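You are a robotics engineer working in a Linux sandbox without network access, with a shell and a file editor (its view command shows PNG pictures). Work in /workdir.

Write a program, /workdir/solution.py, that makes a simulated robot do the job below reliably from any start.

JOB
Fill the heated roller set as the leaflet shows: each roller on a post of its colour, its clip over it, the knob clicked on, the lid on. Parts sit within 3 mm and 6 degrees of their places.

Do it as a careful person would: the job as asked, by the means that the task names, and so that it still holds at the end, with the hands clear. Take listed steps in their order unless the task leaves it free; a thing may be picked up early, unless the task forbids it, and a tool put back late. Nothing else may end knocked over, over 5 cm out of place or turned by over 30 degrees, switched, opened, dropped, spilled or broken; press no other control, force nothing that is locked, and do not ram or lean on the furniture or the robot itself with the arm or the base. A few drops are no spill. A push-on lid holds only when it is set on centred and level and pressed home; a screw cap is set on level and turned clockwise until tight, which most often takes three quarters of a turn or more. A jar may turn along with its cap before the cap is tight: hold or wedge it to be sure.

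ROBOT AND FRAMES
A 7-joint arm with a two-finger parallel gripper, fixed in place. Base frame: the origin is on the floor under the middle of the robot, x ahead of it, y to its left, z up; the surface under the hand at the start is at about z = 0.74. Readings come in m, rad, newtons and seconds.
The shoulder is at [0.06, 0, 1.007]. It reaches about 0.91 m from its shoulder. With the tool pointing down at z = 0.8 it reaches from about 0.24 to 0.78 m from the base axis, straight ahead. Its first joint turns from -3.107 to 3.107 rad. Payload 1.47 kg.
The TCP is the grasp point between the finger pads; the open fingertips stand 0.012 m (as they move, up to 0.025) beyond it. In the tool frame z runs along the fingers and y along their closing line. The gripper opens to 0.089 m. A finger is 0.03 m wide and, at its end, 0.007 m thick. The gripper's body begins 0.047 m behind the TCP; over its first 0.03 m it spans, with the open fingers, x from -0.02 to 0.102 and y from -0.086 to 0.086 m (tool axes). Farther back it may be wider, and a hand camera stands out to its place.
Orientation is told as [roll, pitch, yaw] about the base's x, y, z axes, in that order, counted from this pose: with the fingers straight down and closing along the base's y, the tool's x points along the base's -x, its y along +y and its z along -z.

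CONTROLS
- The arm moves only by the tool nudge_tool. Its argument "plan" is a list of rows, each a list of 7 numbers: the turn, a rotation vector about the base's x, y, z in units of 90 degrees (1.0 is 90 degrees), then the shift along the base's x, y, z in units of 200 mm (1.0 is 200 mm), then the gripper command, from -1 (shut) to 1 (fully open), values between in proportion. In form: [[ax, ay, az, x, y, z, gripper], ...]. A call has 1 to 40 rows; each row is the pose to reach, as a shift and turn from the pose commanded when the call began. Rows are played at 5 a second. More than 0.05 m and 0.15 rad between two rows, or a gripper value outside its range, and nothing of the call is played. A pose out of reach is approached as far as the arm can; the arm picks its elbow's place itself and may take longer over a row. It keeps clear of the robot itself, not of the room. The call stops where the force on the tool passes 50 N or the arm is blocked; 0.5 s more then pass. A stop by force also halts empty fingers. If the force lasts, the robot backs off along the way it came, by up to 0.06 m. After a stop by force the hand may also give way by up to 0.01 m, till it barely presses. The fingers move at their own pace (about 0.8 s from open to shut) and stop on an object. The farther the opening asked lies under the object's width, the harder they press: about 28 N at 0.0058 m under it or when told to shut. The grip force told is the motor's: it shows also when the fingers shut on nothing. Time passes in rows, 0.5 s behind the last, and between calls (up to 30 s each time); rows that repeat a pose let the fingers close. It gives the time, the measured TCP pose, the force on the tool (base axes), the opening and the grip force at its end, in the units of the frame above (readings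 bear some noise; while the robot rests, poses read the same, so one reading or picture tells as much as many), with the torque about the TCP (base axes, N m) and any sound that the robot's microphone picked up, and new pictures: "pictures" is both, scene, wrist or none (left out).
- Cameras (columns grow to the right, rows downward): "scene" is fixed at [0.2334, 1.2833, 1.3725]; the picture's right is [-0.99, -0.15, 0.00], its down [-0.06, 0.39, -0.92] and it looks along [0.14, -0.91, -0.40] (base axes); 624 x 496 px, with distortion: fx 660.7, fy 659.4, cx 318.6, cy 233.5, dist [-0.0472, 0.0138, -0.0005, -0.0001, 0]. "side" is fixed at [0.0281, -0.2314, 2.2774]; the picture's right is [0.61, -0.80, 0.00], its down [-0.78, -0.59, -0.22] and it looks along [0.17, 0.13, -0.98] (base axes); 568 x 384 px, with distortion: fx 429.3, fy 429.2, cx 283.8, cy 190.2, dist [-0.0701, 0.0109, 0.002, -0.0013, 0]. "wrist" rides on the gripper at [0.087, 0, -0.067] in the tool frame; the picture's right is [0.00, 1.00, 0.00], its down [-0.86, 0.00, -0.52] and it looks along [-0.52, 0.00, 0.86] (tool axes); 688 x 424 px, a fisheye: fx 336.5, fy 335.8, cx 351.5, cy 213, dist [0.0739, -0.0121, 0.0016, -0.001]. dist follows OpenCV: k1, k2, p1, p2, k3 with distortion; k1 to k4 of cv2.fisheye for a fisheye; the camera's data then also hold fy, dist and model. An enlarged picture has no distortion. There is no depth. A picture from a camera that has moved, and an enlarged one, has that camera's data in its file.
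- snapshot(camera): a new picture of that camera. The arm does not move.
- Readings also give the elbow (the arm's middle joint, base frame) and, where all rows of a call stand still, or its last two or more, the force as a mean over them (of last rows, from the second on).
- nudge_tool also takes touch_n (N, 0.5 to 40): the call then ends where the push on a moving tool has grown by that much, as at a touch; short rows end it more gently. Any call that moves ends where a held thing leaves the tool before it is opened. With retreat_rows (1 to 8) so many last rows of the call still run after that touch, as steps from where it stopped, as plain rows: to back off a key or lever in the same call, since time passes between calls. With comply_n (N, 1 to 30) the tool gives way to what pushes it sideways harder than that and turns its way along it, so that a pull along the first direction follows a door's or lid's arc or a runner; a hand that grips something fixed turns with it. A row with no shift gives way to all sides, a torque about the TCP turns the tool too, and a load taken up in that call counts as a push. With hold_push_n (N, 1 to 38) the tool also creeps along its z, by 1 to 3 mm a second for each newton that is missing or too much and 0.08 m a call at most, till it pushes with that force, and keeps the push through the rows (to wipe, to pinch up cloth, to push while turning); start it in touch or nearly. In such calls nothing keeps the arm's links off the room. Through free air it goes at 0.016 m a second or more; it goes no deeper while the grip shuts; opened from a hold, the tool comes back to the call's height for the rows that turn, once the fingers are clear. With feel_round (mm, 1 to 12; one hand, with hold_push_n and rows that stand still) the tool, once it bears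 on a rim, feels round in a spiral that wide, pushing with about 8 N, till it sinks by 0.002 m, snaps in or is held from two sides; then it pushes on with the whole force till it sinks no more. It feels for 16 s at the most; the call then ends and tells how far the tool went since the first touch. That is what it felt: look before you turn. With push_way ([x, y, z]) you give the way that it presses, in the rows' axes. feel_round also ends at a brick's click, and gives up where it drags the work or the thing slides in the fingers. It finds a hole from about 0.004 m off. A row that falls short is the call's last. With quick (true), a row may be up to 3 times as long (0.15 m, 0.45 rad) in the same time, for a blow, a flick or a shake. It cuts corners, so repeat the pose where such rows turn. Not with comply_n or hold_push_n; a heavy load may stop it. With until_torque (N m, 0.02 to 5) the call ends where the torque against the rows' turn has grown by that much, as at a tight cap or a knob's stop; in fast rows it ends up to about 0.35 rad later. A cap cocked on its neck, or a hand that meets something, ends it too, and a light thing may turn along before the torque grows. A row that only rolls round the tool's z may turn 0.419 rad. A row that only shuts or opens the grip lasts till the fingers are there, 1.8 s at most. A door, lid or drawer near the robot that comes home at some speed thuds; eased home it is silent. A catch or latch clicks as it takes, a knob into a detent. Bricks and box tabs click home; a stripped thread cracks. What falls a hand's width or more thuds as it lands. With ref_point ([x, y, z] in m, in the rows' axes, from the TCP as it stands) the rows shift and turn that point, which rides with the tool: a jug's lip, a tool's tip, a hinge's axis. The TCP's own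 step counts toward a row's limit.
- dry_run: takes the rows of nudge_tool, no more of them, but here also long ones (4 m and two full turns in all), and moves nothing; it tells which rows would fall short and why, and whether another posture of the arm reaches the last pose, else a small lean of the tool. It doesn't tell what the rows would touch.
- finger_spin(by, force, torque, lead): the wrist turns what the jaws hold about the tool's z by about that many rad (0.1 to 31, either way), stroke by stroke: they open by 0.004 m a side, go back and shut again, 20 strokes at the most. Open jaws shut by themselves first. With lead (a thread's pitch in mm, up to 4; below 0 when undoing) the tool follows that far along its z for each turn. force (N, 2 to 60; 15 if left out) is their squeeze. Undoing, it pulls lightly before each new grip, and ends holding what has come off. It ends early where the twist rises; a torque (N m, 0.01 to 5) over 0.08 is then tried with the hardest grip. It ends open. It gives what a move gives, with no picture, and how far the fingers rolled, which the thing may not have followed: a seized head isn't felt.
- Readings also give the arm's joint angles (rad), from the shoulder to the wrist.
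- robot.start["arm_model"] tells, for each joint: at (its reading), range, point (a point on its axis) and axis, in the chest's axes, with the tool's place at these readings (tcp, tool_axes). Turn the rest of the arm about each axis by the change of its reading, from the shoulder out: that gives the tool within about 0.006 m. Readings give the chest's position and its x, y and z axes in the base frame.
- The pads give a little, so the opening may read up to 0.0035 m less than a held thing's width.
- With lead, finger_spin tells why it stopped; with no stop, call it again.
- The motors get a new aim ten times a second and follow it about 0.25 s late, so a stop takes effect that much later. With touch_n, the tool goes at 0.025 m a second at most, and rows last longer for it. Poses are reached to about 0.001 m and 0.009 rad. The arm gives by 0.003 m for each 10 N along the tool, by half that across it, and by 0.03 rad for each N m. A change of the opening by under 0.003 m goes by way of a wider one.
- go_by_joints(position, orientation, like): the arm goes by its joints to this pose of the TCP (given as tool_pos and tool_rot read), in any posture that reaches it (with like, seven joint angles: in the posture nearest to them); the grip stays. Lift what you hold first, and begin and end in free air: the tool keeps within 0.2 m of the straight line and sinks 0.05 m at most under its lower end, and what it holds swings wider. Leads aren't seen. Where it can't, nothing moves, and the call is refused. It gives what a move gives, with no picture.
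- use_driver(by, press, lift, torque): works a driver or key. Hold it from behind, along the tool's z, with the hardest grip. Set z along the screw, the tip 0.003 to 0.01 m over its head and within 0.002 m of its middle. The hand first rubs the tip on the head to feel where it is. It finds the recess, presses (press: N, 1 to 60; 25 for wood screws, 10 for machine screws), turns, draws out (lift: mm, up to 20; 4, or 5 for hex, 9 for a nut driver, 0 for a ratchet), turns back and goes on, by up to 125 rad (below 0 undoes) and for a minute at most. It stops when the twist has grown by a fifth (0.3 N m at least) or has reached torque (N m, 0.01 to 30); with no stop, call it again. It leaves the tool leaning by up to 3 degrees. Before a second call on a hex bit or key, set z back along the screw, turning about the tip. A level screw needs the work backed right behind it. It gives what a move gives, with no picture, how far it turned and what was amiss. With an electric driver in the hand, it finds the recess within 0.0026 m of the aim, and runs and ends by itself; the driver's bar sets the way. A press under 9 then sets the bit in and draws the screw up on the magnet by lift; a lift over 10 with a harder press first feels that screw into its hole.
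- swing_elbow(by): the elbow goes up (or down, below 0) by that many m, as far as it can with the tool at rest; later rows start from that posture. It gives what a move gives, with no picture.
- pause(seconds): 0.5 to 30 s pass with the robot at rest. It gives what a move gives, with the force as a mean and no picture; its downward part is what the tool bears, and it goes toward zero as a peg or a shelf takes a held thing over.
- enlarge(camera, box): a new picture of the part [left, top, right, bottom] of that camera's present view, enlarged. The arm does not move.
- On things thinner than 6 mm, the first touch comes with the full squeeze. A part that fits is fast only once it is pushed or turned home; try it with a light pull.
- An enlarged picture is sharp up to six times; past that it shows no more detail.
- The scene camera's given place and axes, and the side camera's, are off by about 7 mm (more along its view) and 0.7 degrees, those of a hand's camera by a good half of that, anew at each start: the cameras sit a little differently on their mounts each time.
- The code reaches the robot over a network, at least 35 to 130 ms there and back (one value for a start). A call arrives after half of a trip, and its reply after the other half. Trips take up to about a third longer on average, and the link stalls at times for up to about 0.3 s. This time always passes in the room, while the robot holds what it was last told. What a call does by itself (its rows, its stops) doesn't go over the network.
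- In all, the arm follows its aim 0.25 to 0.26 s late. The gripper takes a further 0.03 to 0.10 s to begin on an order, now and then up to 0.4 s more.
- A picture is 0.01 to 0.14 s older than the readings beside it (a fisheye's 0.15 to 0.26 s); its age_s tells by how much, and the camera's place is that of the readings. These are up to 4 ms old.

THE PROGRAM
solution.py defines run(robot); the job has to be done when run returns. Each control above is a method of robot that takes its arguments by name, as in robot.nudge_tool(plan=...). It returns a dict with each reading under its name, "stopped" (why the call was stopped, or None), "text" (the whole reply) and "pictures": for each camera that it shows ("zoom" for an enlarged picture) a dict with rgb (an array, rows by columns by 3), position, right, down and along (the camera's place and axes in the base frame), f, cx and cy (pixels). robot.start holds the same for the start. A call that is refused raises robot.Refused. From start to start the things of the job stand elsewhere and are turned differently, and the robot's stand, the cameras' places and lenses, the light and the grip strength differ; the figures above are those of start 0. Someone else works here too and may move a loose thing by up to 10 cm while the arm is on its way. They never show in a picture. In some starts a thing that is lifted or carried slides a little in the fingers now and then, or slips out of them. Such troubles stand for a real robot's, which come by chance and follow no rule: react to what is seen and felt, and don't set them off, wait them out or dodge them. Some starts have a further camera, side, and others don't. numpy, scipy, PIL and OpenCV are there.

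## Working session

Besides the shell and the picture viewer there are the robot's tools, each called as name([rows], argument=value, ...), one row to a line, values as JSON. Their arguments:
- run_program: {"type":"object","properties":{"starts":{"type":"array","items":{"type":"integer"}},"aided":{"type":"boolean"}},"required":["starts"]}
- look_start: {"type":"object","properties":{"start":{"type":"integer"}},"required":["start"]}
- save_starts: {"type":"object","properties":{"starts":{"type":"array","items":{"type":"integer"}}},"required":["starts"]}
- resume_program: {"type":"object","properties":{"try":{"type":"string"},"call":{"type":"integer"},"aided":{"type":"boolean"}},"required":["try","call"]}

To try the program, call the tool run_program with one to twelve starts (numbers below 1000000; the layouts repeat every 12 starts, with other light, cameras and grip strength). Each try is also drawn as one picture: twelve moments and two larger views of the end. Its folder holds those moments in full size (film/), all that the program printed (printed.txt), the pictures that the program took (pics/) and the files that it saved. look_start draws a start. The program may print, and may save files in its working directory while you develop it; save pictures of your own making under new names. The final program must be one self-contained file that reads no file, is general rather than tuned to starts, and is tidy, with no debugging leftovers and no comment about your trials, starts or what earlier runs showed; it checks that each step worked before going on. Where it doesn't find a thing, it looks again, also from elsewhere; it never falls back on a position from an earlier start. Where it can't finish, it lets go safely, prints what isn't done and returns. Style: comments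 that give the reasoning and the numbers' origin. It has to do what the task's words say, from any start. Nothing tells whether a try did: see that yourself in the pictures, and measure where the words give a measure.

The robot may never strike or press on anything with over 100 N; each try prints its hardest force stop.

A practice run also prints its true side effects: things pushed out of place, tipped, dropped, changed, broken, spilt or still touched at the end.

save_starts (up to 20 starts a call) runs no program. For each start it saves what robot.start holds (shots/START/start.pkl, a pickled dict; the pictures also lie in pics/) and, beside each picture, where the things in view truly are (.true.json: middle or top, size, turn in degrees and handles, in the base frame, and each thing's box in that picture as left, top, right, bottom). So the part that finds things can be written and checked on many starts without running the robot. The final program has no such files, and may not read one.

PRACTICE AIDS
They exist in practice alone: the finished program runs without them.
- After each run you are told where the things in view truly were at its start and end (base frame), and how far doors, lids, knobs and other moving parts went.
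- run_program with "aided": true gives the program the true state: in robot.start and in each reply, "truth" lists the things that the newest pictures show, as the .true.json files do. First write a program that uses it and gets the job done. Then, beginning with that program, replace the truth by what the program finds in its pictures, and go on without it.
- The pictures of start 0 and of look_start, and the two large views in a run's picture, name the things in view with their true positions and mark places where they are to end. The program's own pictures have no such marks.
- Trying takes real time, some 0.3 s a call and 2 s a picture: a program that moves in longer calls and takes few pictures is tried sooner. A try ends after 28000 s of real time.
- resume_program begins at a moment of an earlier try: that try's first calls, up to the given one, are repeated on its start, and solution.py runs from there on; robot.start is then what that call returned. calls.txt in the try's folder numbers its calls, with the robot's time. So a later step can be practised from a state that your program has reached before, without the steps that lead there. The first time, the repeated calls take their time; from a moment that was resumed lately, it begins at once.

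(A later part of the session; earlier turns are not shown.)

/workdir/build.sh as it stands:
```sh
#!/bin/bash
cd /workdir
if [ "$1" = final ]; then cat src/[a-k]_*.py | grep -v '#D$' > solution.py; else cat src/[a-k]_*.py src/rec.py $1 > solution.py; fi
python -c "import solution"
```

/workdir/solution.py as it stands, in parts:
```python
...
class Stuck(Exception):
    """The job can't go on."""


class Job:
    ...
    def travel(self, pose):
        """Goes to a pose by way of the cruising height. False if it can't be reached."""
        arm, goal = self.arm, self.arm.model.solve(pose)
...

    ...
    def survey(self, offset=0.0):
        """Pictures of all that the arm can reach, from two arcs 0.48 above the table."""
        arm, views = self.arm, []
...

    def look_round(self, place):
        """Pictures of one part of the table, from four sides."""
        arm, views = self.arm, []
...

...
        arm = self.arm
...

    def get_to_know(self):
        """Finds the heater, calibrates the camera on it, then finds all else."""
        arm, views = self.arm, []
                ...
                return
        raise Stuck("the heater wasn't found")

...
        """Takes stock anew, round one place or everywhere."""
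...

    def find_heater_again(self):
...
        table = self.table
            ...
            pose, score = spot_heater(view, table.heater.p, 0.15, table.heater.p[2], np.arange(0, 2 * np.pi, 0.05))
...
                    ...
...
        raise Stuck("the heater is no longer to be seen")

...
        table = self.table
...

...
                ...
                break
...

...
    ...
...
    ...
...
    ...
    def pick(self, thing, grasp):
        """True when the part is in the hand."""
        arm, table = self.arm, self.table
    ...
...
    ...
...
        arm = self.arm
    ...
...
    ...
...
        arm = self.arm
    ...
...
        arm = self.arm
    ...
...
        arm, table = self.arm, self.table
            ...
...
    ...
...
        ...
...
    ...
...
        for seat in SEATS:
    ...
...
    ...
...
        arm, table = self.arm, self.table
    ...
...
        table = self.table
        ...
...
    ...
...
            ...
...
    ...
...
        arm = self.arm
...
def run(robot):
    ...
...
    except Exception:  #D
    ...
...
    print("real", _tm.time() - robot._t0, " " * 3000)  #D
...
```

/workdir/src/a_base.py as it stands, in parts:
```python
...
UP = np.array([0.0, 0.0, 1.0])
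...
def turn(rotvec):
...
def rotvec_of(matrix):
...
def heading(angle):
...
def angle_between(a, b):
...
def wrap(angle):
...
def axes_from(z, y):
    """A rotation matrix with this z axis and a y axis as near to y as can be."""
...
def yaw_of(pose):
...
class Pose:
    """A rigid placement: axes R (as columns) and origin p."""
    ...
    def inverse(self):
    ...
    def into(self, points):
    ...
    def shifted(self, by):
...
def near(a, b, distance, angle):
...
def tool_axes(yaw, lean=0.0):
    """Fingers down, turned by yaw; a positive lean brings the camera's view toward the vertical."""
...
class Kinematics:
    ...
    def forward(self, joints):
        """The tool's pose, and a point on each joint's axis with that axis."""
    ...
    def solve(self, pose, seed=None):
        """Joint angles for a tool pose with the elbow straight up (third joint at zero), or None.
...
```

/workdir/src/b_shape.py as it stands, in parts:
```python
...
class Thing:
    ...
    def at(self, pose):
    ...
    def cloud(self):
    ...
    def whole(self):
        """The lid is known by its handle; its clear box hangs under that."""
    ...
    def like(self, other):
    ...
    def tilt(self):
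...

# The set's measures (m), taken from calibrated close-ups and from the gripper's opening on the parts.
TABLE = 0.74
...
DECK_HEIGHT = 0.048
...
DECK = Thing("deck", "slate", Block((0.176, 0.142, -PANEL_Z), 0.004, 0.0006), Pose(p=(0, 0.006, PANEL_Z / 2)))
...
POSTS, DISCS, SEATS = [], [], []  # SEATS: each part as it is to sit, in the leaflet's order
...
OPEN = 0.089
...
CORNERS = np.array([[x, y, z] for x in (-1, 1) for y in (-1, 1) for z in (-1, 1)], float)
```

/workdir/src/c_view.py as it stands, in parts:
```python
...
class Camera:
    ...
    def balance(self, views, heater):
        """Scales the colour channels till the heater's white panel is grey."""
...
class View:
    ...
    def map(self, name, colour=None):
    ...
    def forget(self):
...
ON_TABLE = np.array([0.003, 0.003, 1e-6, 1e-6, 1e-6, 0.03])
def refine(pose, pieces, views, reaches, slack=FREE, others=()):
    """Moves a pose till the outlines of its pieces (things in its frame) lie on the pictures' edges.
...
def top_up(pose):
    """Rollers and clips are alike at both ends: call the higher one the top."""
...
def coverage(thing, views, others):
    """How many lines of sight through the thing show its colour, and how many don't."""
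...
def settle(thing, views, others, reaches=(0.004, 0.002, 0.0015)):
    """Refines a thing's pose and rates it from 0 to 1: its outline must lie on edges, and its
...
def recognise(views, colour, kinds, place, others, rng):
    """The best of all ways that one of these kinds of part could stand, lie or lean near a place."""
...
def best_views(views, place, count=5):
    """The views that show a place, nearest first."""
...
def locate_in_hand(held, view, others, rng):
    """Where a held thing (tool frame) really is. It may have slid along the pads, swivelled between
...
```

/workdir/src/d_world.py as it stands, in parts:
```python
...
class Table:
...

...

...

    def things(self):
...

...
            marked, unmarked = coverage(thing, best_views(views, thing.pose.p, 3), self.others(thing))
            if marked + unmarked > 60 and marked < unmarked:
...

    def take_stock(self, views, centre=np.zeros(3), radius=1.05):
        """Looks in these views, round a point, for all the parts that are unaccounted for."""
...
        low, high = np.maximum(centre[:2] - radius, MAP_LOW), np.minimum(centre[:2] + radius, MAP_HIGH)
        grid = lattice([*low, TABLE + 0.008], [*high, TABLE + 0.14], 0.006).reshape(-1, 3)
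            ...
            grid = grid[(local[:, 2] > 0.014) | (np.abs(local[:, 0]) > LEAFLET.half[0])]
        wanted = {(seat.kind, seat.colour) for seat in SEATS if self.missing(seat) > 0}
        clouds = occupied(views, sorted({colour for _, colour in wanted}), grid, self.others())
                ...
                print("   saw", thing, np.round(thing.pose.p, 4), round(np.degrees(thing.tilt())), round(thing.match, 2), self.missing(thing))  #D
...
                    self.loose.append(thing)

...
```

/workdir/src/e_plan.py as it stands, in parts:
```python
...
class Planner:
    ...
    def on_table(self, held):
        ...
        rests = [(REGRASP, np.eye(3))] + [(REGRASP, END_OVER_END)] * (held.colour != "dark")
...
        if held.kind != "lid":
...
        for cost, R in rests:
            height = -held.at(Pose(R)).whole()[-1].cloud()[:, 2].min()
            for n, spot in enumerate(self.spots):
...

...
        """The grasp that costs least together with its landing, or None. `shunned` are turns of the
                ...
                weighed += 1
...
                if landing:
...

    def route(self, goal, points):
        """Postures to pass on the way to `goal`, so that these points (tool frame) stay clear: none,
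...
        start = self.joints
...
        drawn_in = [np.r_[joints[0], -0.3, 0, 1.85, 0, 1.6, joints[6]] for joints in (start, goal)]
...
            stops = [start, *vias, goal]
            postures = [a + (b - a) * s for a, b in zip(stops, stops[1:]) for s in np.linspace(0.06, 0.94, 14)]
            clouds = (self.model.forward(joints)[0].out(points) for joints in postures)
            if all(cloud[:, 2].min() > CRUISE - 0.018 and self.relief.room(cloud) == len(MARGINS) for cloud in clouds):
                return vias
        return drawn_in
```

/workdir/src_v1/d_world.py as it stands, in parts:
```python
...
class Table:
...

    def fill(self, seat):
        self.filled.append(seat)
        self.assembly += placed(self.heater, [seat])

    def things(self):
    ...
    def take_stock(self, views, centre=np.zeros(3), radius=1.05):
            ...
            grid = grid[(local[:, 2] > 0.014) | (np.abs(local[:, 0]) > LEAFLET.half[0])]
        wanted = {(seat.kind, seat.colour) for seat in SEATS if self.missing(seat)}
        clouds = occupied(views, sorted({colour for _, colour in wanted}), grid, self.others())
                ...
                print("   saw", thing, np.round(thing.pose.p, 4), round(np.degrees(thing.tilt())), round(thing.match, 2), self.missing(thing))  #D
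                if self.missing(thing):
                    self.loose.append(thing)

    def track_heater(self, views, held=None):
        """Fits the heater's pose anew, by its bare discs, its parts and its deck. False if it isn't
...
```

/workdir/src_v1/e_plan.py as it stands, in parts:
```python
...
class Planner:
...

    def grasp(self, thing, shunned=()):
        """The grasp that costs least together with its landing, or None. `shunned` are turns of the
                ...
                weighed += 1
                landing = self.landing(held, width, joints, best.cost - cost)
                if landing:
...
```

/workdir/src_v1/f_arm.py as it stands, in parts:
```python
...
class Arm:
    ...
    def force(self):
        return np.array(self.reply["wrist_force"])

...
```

```bash
cd /workdir && python - <<'E'
p='src/d_world.py'; s=open(p).read()
s=s.replace('''    def fill(self, seat):
        self.filled.append(seat)
        self.assembly += placed(self.heater, [seat])
''','''    def mark(self, seat, filled):
        self.filled = [s for s in SEATS if (filled if s is seat else s in self.filled)]
        self.move_heater(self.heater)

    def seated(self, seat):
        """The part as it would sit on this seat."""
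        return seat.at(self.heater @ seat.pose)
''')
a=s.index('    def strike_off'); b=s.index('    def take_stock')
s=s[:a]+'''    def strike_off(self, views, centre, radius):
        """Forgets the loose parts that these views show to have left their places."""
        for thing in [t for t in self.loose if np.linalg.norm((t.pose.p - centre)[:2]) < radius]:
            marked, unmarked = coverage(thing, best_views(views, thing.pose.p, 3), self.others(thing))
            if marked + unmarked > 60 and marked < unmarked:
                print("   gone", thing, np.round(thing.pose.p, 3), marked, unmarked)  #D
                self.loose.remove(thing)

'''+s[b:]
s=s.replace('''        """Looks in these views, round a point, for all the parts that are unaccounted for."""
''','''        """Looks in these views, round a point, for all the parts that are unaccounted for."""
        self.strike_off(views, centre, radius - 0.05)
''')
s=s.replace('''                if self.missing(thing):
                    self.loose.append(thing)''','''                if self.missing(thing) > 0 and thing.match > 0.5 * (colour == "dark"):  # shadows rate up to 0.4
                    self.loose.append(thing)''')
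s=s.replace("for seat in SEATS if self.missing(seat)}","for seat in SEATS if self.missing(seat) > 0}")
a=s.index('    def track_heater')
s=s[:a]+'''    def fit_heater(self, views, held=None):
        """The heater's pose by its deck and its bare discs, or None if it isn't near where it was."""
        covered = [tuple(seat.pose.p[:2]) for seat in self.filled]
        pieces = [DECK] + [mark for mark in DISCS if tuple(mark.pose.p[:2]) not in covered]
        others = [t for t in self.others() if t.kind not in ("body", "disc")] + placed(views[0].tool, [held] * bool(held))
        pose, support = refine(self.heater, pieces, views, (0.005, 0.003, 0.0015, 0.001), ON_TABLE, others)
        print("   heater", np.round(self.heater.into(pose.p)[:2] * 1e3, 2), round(wrap(yaw_of(pose) - yaw_of(self.heater)) * 1e3, 1), round(support, 2))  #D
        return pose if support > 0.45 else None
'''
open(p,'w').write(s)

p='src/e_plan.py'; s=open(p).read()
s=s.replace('''        if held.kind != "lid":
            upward = [0, -1, 0] if held.kind == "clip" else -held.pose.R[2] * [1, 1, 0] + [1e-6, 0, 0]
            rests.append((2.5 * REGRASP, axes_from(upward, UP).T))
''','''        if held.kind == "clip":  # it lies still only with its gap upward
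            rests.append((2.4 * REGRASP, axes_from([0, -1, 0], UP).T))
        if held.kind != "lid":
            rests.append((2.6 * REGRASP, axes_from(-held.pose.R[2] * [1, 1, 0] + [1e-6, 0, 0], UP).T))
''')
s=s.replace('''    def grasp(self, thing, shunned=()):''','''    def grasp(self, thing, shunned=(), seats=True):''')
s=s.replace("landing = self.landing(held, width, joints, best.cost - cost)","landing = self.landing(held, width, joints, best.cost - cost, seats)")
a=s.index('    def route')
s=s[:a]+'''    def route(self, goal, points):
        """Postures to pass on the way to `goal`, so that these points (tool frame) stay clear: none,
        one that keeps the way from sagging, or ones with the hand drawn in and up."""
        start = self.joints
        middle = (start + goal) / 2
        level = self.model.solve(aloft(self.model.forward(middle)[0], points), middle)
        drawn_in = [np.r_[joints[0], -0.3, 0, 1.85, 0, 1.6, joints[6]] for joints in (start, goal)]
        for vias in ([], [middle if level is None else level], [(sum(drawn_in) / 2 + middle) / 2], drawn_in[:1], drawn_in[1:]):
            stops = [start, *vias, goal]
            postures = [a + (b - a) * s for a, b in zip(stops, stops[1:]) for s in np.linspace(0.06, 0.94, 14)]
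            clouds = (self.model.forward(joints)[0].out(points) for joints in postures)
            if all(cloud[:, 2].min() > CRUISE - 0.018 and self.relief.room(cloud) == len(MARGINS) for cloud in clouds):
                return vias
        return drawn_in
'''
open(p,'w').write(s)
E
cat > src/g_job.py <<'E'


# ---------------------------------------------------------------- the job

class Stuck(Exception):
    """The job can't go on."""


class Job:
    def __init__(self, robot):
        self.arm, self.rng = Arm(robot), np.random.default_rng(0)
        self.table = None
        self.failed_grasps = []  # poses of the tool

    def log(self, *words):  #D
        arm = self.arm  #D
        print(arm.robot._n, arm.reply["time"], *words, "| F", arm.reply["wrist_force"], "w", arm.width, arm.reply["stopped"] or "", flush=True)  #D

    def to_do(self):
        return [seat for seat in SEATS if not self.table or seat not in self.table.filled]

    # ------------------------------------------------------------ getting about

    def rise(self, speed=0.15):
        arm = self.arm
        pose = aloft(arm.aim, bulk(arm.width, arm.held))
        if pose.p[2] > arm.aim.p[2] + 0.005:
            arm.move(pose, speed=speed)

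    def travel(self, pose):
        """Goes to a pose by way of the cruising height. False if it can't be reached."""
        arm, goal = self.arm, self.arm.model.solve(pose)
        if goal is None:
            return False
        if near(arm.aim, pose, 0.03, 0.2):
            return arm.move(pose)
        self.rise()
        if self.table:
            for via in Planner(arm, self.table).route(goal, bulk(arm.width, arm.held)):
                self.log("via", np.round(via, 2))  #D
                arm.swing(arm.model.forward(via)[0], via)
        return arm.swing(pose, goal)

    # ------------------------------------------------------------ looking

    def survey(self, offset=0.0):
        """Pictures of all that the arm can reach, from two arcs 0.48 above the table."""
        arm, views = self.arm, []
        stations = list(enumerate(np.radians(np.arange(-80, 101, 15)) + offset))
        for n, bearing in stations[::1 if arm.model.bearing(arm.tool.p) < 0.2 else -1]:
            radius, lean = (0.44, 0.45) if n % 2 else (0.62, 0.66)
            R = tool_axes(np.pi + bearing, lean)
            eye = arm.model.shoulder * [1, 1, 0] + radius * heading(bearing) + (TABLE + 0.48) * UP
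            if self.travel(Pose(R, eye - R @ arm.camera.mount.p)):
                views.append(arm.overview())
        return views

    def look_round(self, place):
        """Pictures of one part of the table, from four sides."""
        arm, views = self.arm, []
        bearing = arm.model.bearing(place)
        away = np.clip(np.linalg.norm((place - arm.model.shoulder)[:2]), 0.42, 0.64)
        for out, aside in ((-0.02, 0.13), (0.1, 0.06), (0.1, -0.06), (-0.02, -0.13)):
            eye = arm.model.shoulder * [1, 1, 0] + turn(bearing * UP) @ [away + out, aside, TABLE + 0.4]
            ahead = np.arctan2((place - eye) @ heading(bearing), 0.4)
            R = tool_axes(np.pi + bearing, np.clip(0.4 + ahead, 0.15, 1.0))
            if self.travel(Pose(R, eye - R @ arm.camera.mount.p)):
                views.append(arm.overview())
        return views

    def close_ups(self, point, distance, lean, frame):
        """Enlarged pictures of a point that take in the points of `frame`: each from another side,
        the nearest side first."""
        arm = self.arm
        for yaw in yaw_of(arm.tool) + np.pi + np.array([0, 1.6, -1.6, 3.1, 0.8, -0.8, 2.4, -2.4]):
            if self.travel(aloft(arm.viewpoint(point, distance, yaw, lean), bulk(arm.width, arm.held))):
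                if not arm.held and arm.opening < OPEN:
                    arm.move(opening=OPEN)
                yield arm.close_up(frame)

    def get_to_know(self):
        """Finds the heater, calibrates the camera on it, then finds all else."""
        arm, views = self.arm, []
        arm.move(arm.aim.shifted(UP * max(TABLE + 0.38 - arm.aim.p[2], 0)), opening=OPEN)  # over the leaflet
        for offset in (0.0, -0.65, 0.65):
            views += self.survey(offset)
            spotted = [spot_heater(view, view.pose.p, 0.25, TABLE + DECK_HEIGHT, np.arange(0, 2 * np.pi, 0.1))
                       for view in views[-13:]]
            heater, score = max(spotted, key=lambda pair: pair[1], default=(None, 0))
            self.log("heater", score)  #D
            if score < 0.3:
                continue
            close = []
            for yaw, lean, distance in ((2.6, 0, 0.26), (1.3, 0.6, 0.24), (0, -0.1, 0.27), (-1.3, 0.43, 0.32), (-2.6, 0, 0.3)):
                if self.travel(arm.viewpoint(heater.p, distance, arm.model.bearing(heater.p) + np.pi + yaw, lean)):
                    close.append(arm.close_up(heater.p + 0.11 * heading(np.arange(12) * np.pi / 6)))
            arm.camera.balance(close + best_views(views, heater.p, 1), heater)
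            for view in views:
                view.forget()
            heater, error = calibrate(arm.camera, heater, close + best_views(views, heater.p, 7))
            self.log("calibrated", round(error, 5), np.round(heater.p, 4), round(np.degrees(yaw_of(heater)), 2))  #D
            arm.robot.note("cal", (arm.camera.gain, arm.camera.error.R, arm.camera.error.p, heater.R, heater.p))  #D
            if error < 0.0005:
                self.table = Table(heater, views, self.rng)
                return
        raise Stuck("the heater wasn't found")

    def search(self, place=None):
        """Takes stock anew, round one place or everywhere."""
        self.log("SEARCH", place)  #D
        self.rise()
        self.arm.move(opening=OPEN)
        if place is None:
            self.table.take_stock(self.survey(self.rng.uniform(-0.26, 0.26)))
        else:
            self.table.take_stock(self.look_round(place), place, 0.3)

    def find_heater_again(self):
        """For a heater that has been moved: looks up to 0.15 round its last place."""
        table = self.table
        around = table.heater.p + 0.25 * heading(np.arange(12) * np.pi / 6)
        for view in self.close_ups(table.heater.p, 0.42, GAZE_LEAN, around):
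            pose, score = spot_heater(view, table.heater.p, 0.15, table.heater.p[2], np.arange(0, 2 * np.pi, 0.05))
            self.log("HEATER AGAIN", score, pose.p)  #D
            if score > 0.1:
                table.move_heater(refine(pose, [DECK], [view], (0.016, 0.01, 0.005), 3 * ON_TABLE)[0])
                if pose := table.fit_heater([view], self.arm.held):
                    return table.move_heater(pose)
        raise Stuck("the heater is no longer to be seen")

    def look_down_on(self, seat):
        """Pictures of the deck from straight above a seat. Each one brings the heater's pose up to
        date, for it slides a little as parts are put on."""
        table = self.table
        for _ in range(2):
            frame = table.heater.out(DECK.pose.out((DECK.shape.half + 0.015) * CORNERS))
            foot = table.heater.out(seat.pose.p * [1, 1, 0])
            for view in self.close_ups(foot, 0.25, GAZE_LEAN, frame):
                pose = table.fit_heater([view], self.arm.held)
                if pose is None:
                    break
                table.move_heater(pose)
                self.arm.robot.note("down", (pose.R, pose.p, SEATS.index(seat), [SEATS.index(s) for s in table.filled]))  #D
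                yield view
            self.find_heater_again()

    def inspect(self, seat):
        """Sees whether a roller or clip is on its seat, with a second look before saying no. Gives
        how far it is turned from its place, or None for an empty seat."""
        table, askew = self.table, None
        for view in itertools.islice(self.look_down_on(seat), 2):
            part = table.seated(seat)
            if seat.kind == "clip":
                askew = clip_turn(part, view)
            else:
                marked, unmarked = coverage(part, [view], [])
                print("   covered", round(marked / (marked + unmarked + 1e-9), 2))  #D
                askew = 0.0 if marked > 3 * unmarked else None  # the bare disc would fill under half of it
            if askew is not None:
                break
        self.log("inspected", seat, seat.pose.p[0], askew is not None and round(np.degrees(askew), 1))  #D
        table.mark(seat, askew is not None)
        return askew

    def look_closely(self, thing):
        """A loose thing as it shows from just above it, or None if it isn't there."""
        others = self.table.others(thing)
        views = [self.arm.close_up(thing.pose.out((thing.shape.half + 0.012) * CORNERS))]
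        seen = settle(thing, views, others, (0.005, 0.003, 0.0015, 0.001))
        if seen.match < 0.55:
            anew = recognise(views, thing.colour, (thing.kind,), thing.pose.p, others, self.rng)
            self.log("  anew", round(seen.match, 2), round(anew.match, 2), np.round((anew.pose.p - thing.pose.p) * 1e3, 1))  #D
            seen = anew if anew.match > seen.match + 0.15 else seen
        if seen.pose.R[:, 2] @ thing.pose.R[:, 2] < 0:
            seen.pose = seen.pose @ Pose(END_OVER_END)
        self.log("look", np.round((seen.pose.p - thing.pose.p) * 1e3, 1), np.round(np.degrees(rotvec_of(seen.pose.R @ thing.pose.R.T)), 1), round(seen.match, 2))  #D
        self.arm.robot.note("look", (seen.kind, seen.colour, seen.pose.R, seen.pose.p, thing.pose.R, thing.pose.p))  #D
        return seen if seen.match > 0.15 else None

    # ------------------------------------------------------------ taking a part

    def hover(self, thing, grasp):
        """Brings the open fingers to 0.015 above a thing."""
        pose, hand = thing.pose @ grasp.tool, bulk(grasp.opening)
        over = thing.cloud()[:, 2].max() + 0.015 - pose.out(hand)[:, 2].min()
        return self.travel(aloft(pose, hand)) and self.arm.move(pose.shifted(over * UP), opening=grasp.opening, touch_n=5)

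    def grip(self, thing, grasp):
        """Lowers the fingers round a thing and shuts them. True if they stop at its width."""
        arm, pose = self.arm, thing.pose @ grasp.tool
        arm.move(pose.shifted((arm.aim.p - pose.p - 0.005) * UP), pose, touch_n=5)
        self.log("down", np.round((arm.tool.p - pose.p) * 1e3, 1))  #D
        if np.linalg.norm(arm.tool.p - pose.p) > 0.005:
            return False
        arm.move(opening=0)
        self.log("shut", np.round((arm.tool.p - pose.p) * 1e3, 1), round(grasp.width, 4))  #D
        if abs(arm.width - grasp.width) > 0.005:
            arm.move(opening=grasp.opening)
            return False
        return True

    def pick(self, thing, grasp):
        """True when the part is in the hand."""
        arm, table = self.arm, self.table
        self.log("PICK", thing, np.round(thing.pose.p, 3), "tilt", round(np.degrees(thing.tilt())), "hand", round(np.degrees(angle_between((thing.pose @ grasp.tool).R[:, 2], -UP))), "cost", round(grasp.cost, 2), round(grasp.opening, 3))  #D
        arrived = self.hover(thing, grasp)
        seen = self.look_closely(thing) if arrived else None
        table.loose.remove(thing)
        if seen and not near(seen.pose, thing.pose, 0.005, 0.17):
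            table.loose.append(seen)  # the grasp has to be chosen anew
            return False
        if seen and self.grip(seen, grasp):
            arm.held = seen.at(arm.tool.inverse() @ seen.pose)
            arm.held.pose.p[1] = 0  # the pads centre it
            return True
        if seen or not arrived:
            self.failed_grasps.append(thing.pose @ grasp.tool)
        self.search(thing.pose.p)
        return False

    # ------------------------------------------------------------ putting it down

    def let_go(self, opening):
        self.arm.held = None
        self.arm.move(opening=opening)
        self.rise(0.1)

    def carry_to(self, landing):
        """Brings the held part over its landing. Gives the tool's pose for setting it down there, or
        None if the part has slid, or the heater moved, so far that the landing must be chosen anew."""
        arm, table, before = self.arm, self.table, self.arm.held
        if not self.travel(aloft(landing.pose @ before.pose.inverse(), bulk(arm.width, before))):
            return None
        if landing.seat and before.kind != "lid":
            pose = table.fit_heater([arm.overview()], before)
            if not (pose and near(pose, table.heater, 0.003, 0.03)):
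                next(self.look_down_on(landing.seat))
                return None
        around = arm.tool.out(before.pose.out((before.shape.half + 0.01) * CORNERS))
        view = arm.overview() if before.kind == "lid" else arm.close_up(around)
        arm.held = locate_in_hand(before, view, table.others(), self.rng)
        self.log("in hand", np.round((arm.held.pose.p - before.pose.p) * 1e3, 1), np.round(np.degrees(rotvec_of(arm.held.pose.R @ before.pose.R.T)), 1), round(arm.held.match, 2))  #D
        arm.robot.note("held", (before.kind, before.colour, arm.held.pose.R, arm.held.pose.p, before.pose.R, before.pose.p, table.heater.R, table.heater.p, [SEATS.index(s) for s in table.filled]))  #D
        return landing.pose @ arm.held.pose.inverse() if near(arm.held.pose, before.pose, 0.005, 0.07) else None

    def lower(self, goal, force):
        """Goes straight down on a pose till the part bears; 4 mm past it, since the arm gives by
        3 mm for 10 N. Tells how far above the pose it ended."""
        arm = self.arm
        arm.move(goal.shifted((arm.aim.p - goal.p - 0.01) * UP), goal.shifted(-0.004 * UP), touch_n=force)
        self.log("lowered", np.round((arm.tool.p - goal.p) * 1e3, 1), arm.sounds)  #D
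        return arm.tool.p[2] - goal.p[2]

    def seat_part(self, goal):
        """Puts the held part on its seat. True if it went all the way down and, for the knob, is fast."""
        arm, kind = self.arm, self.arm.held.kind
        arm.sounds = ""
        short = self.lower(goal, 10)
        if short > 0.02 and kind in ("knob", "lid"):
            return False
        for force in dict(knob=(25, 38), lid=(15,)).get(kind, (10,) * (short > 0.0035)):
            if "snap" not in arm.sounds:
                arm.move(hold=5, hold_push_n=force, feel_round=3, push_way=[0, 0, -1])
                self.log("felt", np.round((arm.tool.p - goal.p) * 1e3, 1), arm.sounds)  #D
        if arm.tool.p[2] - goal.p[2] > 0.006:
            return False
        if kind == "knob" and "snap" not in arm.sounds:  # unheard: try it with a light pull
            return not arm.move(arm.aim.shifted(0.008 * UP), speed=0.005, touch_n=4)
        return True

    def set_on_table(self, goal, opening):
        arm = self.arm
        self.lower(goal, 5)
        part = arm.held.at(top_up(arm.tool @ arm.held.pose))
        self.let_go(opening)
        self.table.loose.append(part)

    def deliver(self, width, tries):
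        """Brings the held part to a seat, which it gives. Where the grasp doesn't suit one, or so
        many tries have failed, it sets the part on the table to be taken anew."""
        arm = self.arm
        for _ in range(7):
            self.rise()
            landing = Planner(arm, self.table).landing(arm.held, width, seats=tries > 0)
            self.log("landing", landing and (round(landing.cost, 2), landing.seat and landing.seat.pose.p[0], np.round(landing.pose.p, 3)))  #D
            if landing is None:
                break
            goal = self.carry_to(landing)
            if goal and not landing.seat:
                return self.set_on_table(goal, width + 0.016)
            if goal and self.seat_part(goal):
                self.let_go(width + LET_GO)
                return landing.seat
            tries -= bool(goal)
        return self.put_down_anyhow()

    def put_down_anyhow(self):
        """Lowers the held part on a free spot with the hand upright, however it hangs in the fingers."""
        arm = self.arm
        self.log("ANYHOW")  #D
        points = bulk(arm.width, arm.held)
        for spot in Planner(arm, self.table).spots:
            if self.travel(aloft(Pose(tool_axes(np.pi + arm.model.bearing(spot)), spot), points)):
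                break
        self.set_on_table(arm.aim.shifted((TABLE - arm.aim.out(points)[:, 2].min()) * UP), OPEN)

    # ------------------------------------------------------------ checking

    def check_clip(self, seat, tolerance):
        """Sees that a clip is on, and turns it on its roller till its gap faces the front."""
        arm, table = self.arm, self.table
        for _ in range(3):
            askew = self.inspect(seat)
            if askew is None or abs(askew) < tolerance:
                return
            clip = seat.at(table.heater @ seat.pose @ Pose(turn(askew * UP)))
            table.mark(seat, False)
            grasp = Planner(arm, table).grasp(clip)
            table.mark(seat, True)
            self.log("STRAIGHTEN", grasp and grasp.cost)  #D
            if grasp and self.hover(clip, grasp) and self.grip(clip, grasp):
                arm.move(table.heater @ seat.pose @ grasp.tool)
                self.let_go(grasp.width + LET_GO)

    def check_lid(self, seat):
        """Sees from two sides that the lid is down all round. One that isn't counts as loose again."""
        table, lid = self.table, self.table.seated(seat)
        views = list(itertools.islice(self.close_ups(lid.pose.p, 0.3, 0.0, lid.pose.p + (0.12 * CORNERS - 0.1 * UP) * [1, 1, 0.4]), 2))
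        seen = settle(lid, views, [])
        self.log("lid seen", np.round(lid.pose.into(seen.pose.p) * 1e3, 1), np.round(np.degrees(rotvec_of(seen.pose.R @ lid.pose.R.T)), 1), round(seen.match, 2))  #D
        if seen.match > 0.15 and near(seen.pose, lid.pose, 0.004, 0.04):
            table.mark(seat, True)
        elif seen.match > 0.15:
            table.loose.append(seen)

    def check_rows(self):
        """True if all nine clips are still on, and so the rollers in them."""
        for seat in SEATS:
            if seat.kind == "clip":
                self.check_clip(seat, np.radians(4))
        return self.to_do()[0].colour == "dark"

    # ------------------------------------------------------------ the steps

    def choose(self, things, seats=True):
        """The one of these things that is best to take, and the grasp for it; or None."""
        planner, options = Planner(self.arm, self.table), []
        for thing in things:
            shunned = [pose.R for pose in self.failed_grasps if np.linalg.norm(pose.p - thing.pose.p) < 0.05]
            if grasp := planner.grasp(thing, shunned, seats):
                options.append((thing, grasp))
        return min(options, key=lambda option: option[1].cost, default=None)

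    def move_part(self, thing, grasp, tries):
        """Takes a part, brings it to a seat or a free spot, and sees how that went."""
        arm, table = self.arm, self.table
        try:
            seat = self.pick(thing, grasp) and self.deliver(grasp.width, tries)
        except Dropped:
            self.log("DROPPED", np.round(arm.tool.p, 3), arm.sounds)  #D
            place = arm.tool.p
            self.let_go(grasp.width + LET_GO)
            if thing.colour != "dark" and np.linalg.norm((place - table.heater.p)[:2]) < 0.12:
                for seat in table.free_seats(thing):
                    self.inspect(seat)
            return self.search(place)
        if not seat:
            return
        if seat.kind == "roller":
            self.inspect(seat)
        elif seat.kind == "clip":
            self.check_clip(seat, np.radians(3))
        elif seat.kind == "knob":
            table.mark(seat, True)
        else:
            self.check_lid(seat)

    def advance(self, part):
        """Does the next thing toward seating a part of this sort."""
        table = self.table
        candidates = [thing for thing in table.loose if part.like(thing)]
        if not candidates:
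            for seat in table.free_seats(part) * (part.colour != "dark"):
                self.inspect(seat)
            if table.missing(part) > 0:
                self.search()
        elif choice := self.choose(candidates):
            self.move_part(*choice, tries=1 if part.kind == "lid" else 2)
        else:  # hemmed in: clear a neighbour away, or else look at it anew
            self.log("NO GRASP", part)  #D
            place = candidates[0].pose.p
            neighbours = [t for t in table.loose if t not in candidates and t.whole()[-1].distance(place) < 0.07]
            if choice := self.choose(neighbours, seats=False):
                self.move_part(*choice, tries=0)
            else:
                table.loose.remove(candidates[0])
                self.search(place)

    def work(self):
        """Goes through the leaflet's steps, and no farther than one that can't be done."""
        self.get_to_know()
        efforts, checked_for = collections.Counter(), None
        while self.to_do():
            part = self.to_do()[0]
            efforts[str(part)] += 1
            if efforts[str(part)] > (10 if part.colour == "dark" else 22):
                raise Stuck(f"a {part} couldn't be put on")
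            if part.colour == "dark" and (part.kind == "lid" or checked_for is not part) and not self.check_rows():
                continue
            checked_for = part
            self.advance(part)

    def finish(self):
        """Leaves the hand empty and well above everything."""
        arm = self.arm
        try:
            if arm.held:
                self.put_down_anyhow()
        except Dropped:
            self.let_go(OPEN)
        self.rise()
        arm.move(arm.aim.shifted(0.06 * UP), opening=OPEN)


def run(robot):
    robot = _Rec(robot)  #D
    job = Job(robot)
    try:
        job.work()
    except (Stuck, robot.Refused) as trouble:
        print("Stopped:", trouble)
    except Exception:  #D
        import traceback; print(traceback.format_exc())  #D
    job.finish()
    left = collections.Counter(map(str, job.to_do()))
    print("Not done: " + ", ".join(f"{name} ({count})" for name, count in left.items()) if left else "All done.")
    print("real", _tm.time() - robot._t0, " " * 3000)  #D
E
sed -i 's/T.fill(s)/T.mark(s,True)/' u11.py; ./build.sh; export OMP_NUM_THREADS=1 OPENBLAS_NUM_THREADS=1; python u11.py | head -4
```

```text
pink clip [ 485.49 -559.38  755.47] [[ 0.86 -0.49  0.12]
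 [-0.1   0.07  0.99]
 [-0.5  -0.87  0.01]] [0.06 0.   1.01] Grasp(cost=np.float64(8.79114224812664), tool=<dev.Pose object at 0x7fc284e21a30>, width=np.float64(0.0296), opening=np.float64(0.0456)) [array([0.54, 0.22, 0.75]), array([0.4 , 0.36, 0.75]), array([0.52, 0.3 , 0.75]), array([ 0.37, -0.35,  0.75]), array([0.49, 0.16, 0.75]), array([0.34, 0.31, 0.75])]
[ 0.29  0.47 -0.83] -0.26 0 inf False
```

```bash
cd /workdir && sed -i 's/next(self.look_down_on(landing.seat))/next(self.look_down_on(landing.seat), None)/' src/g_job.py && ./build.sh
```

```text
(no output)
```

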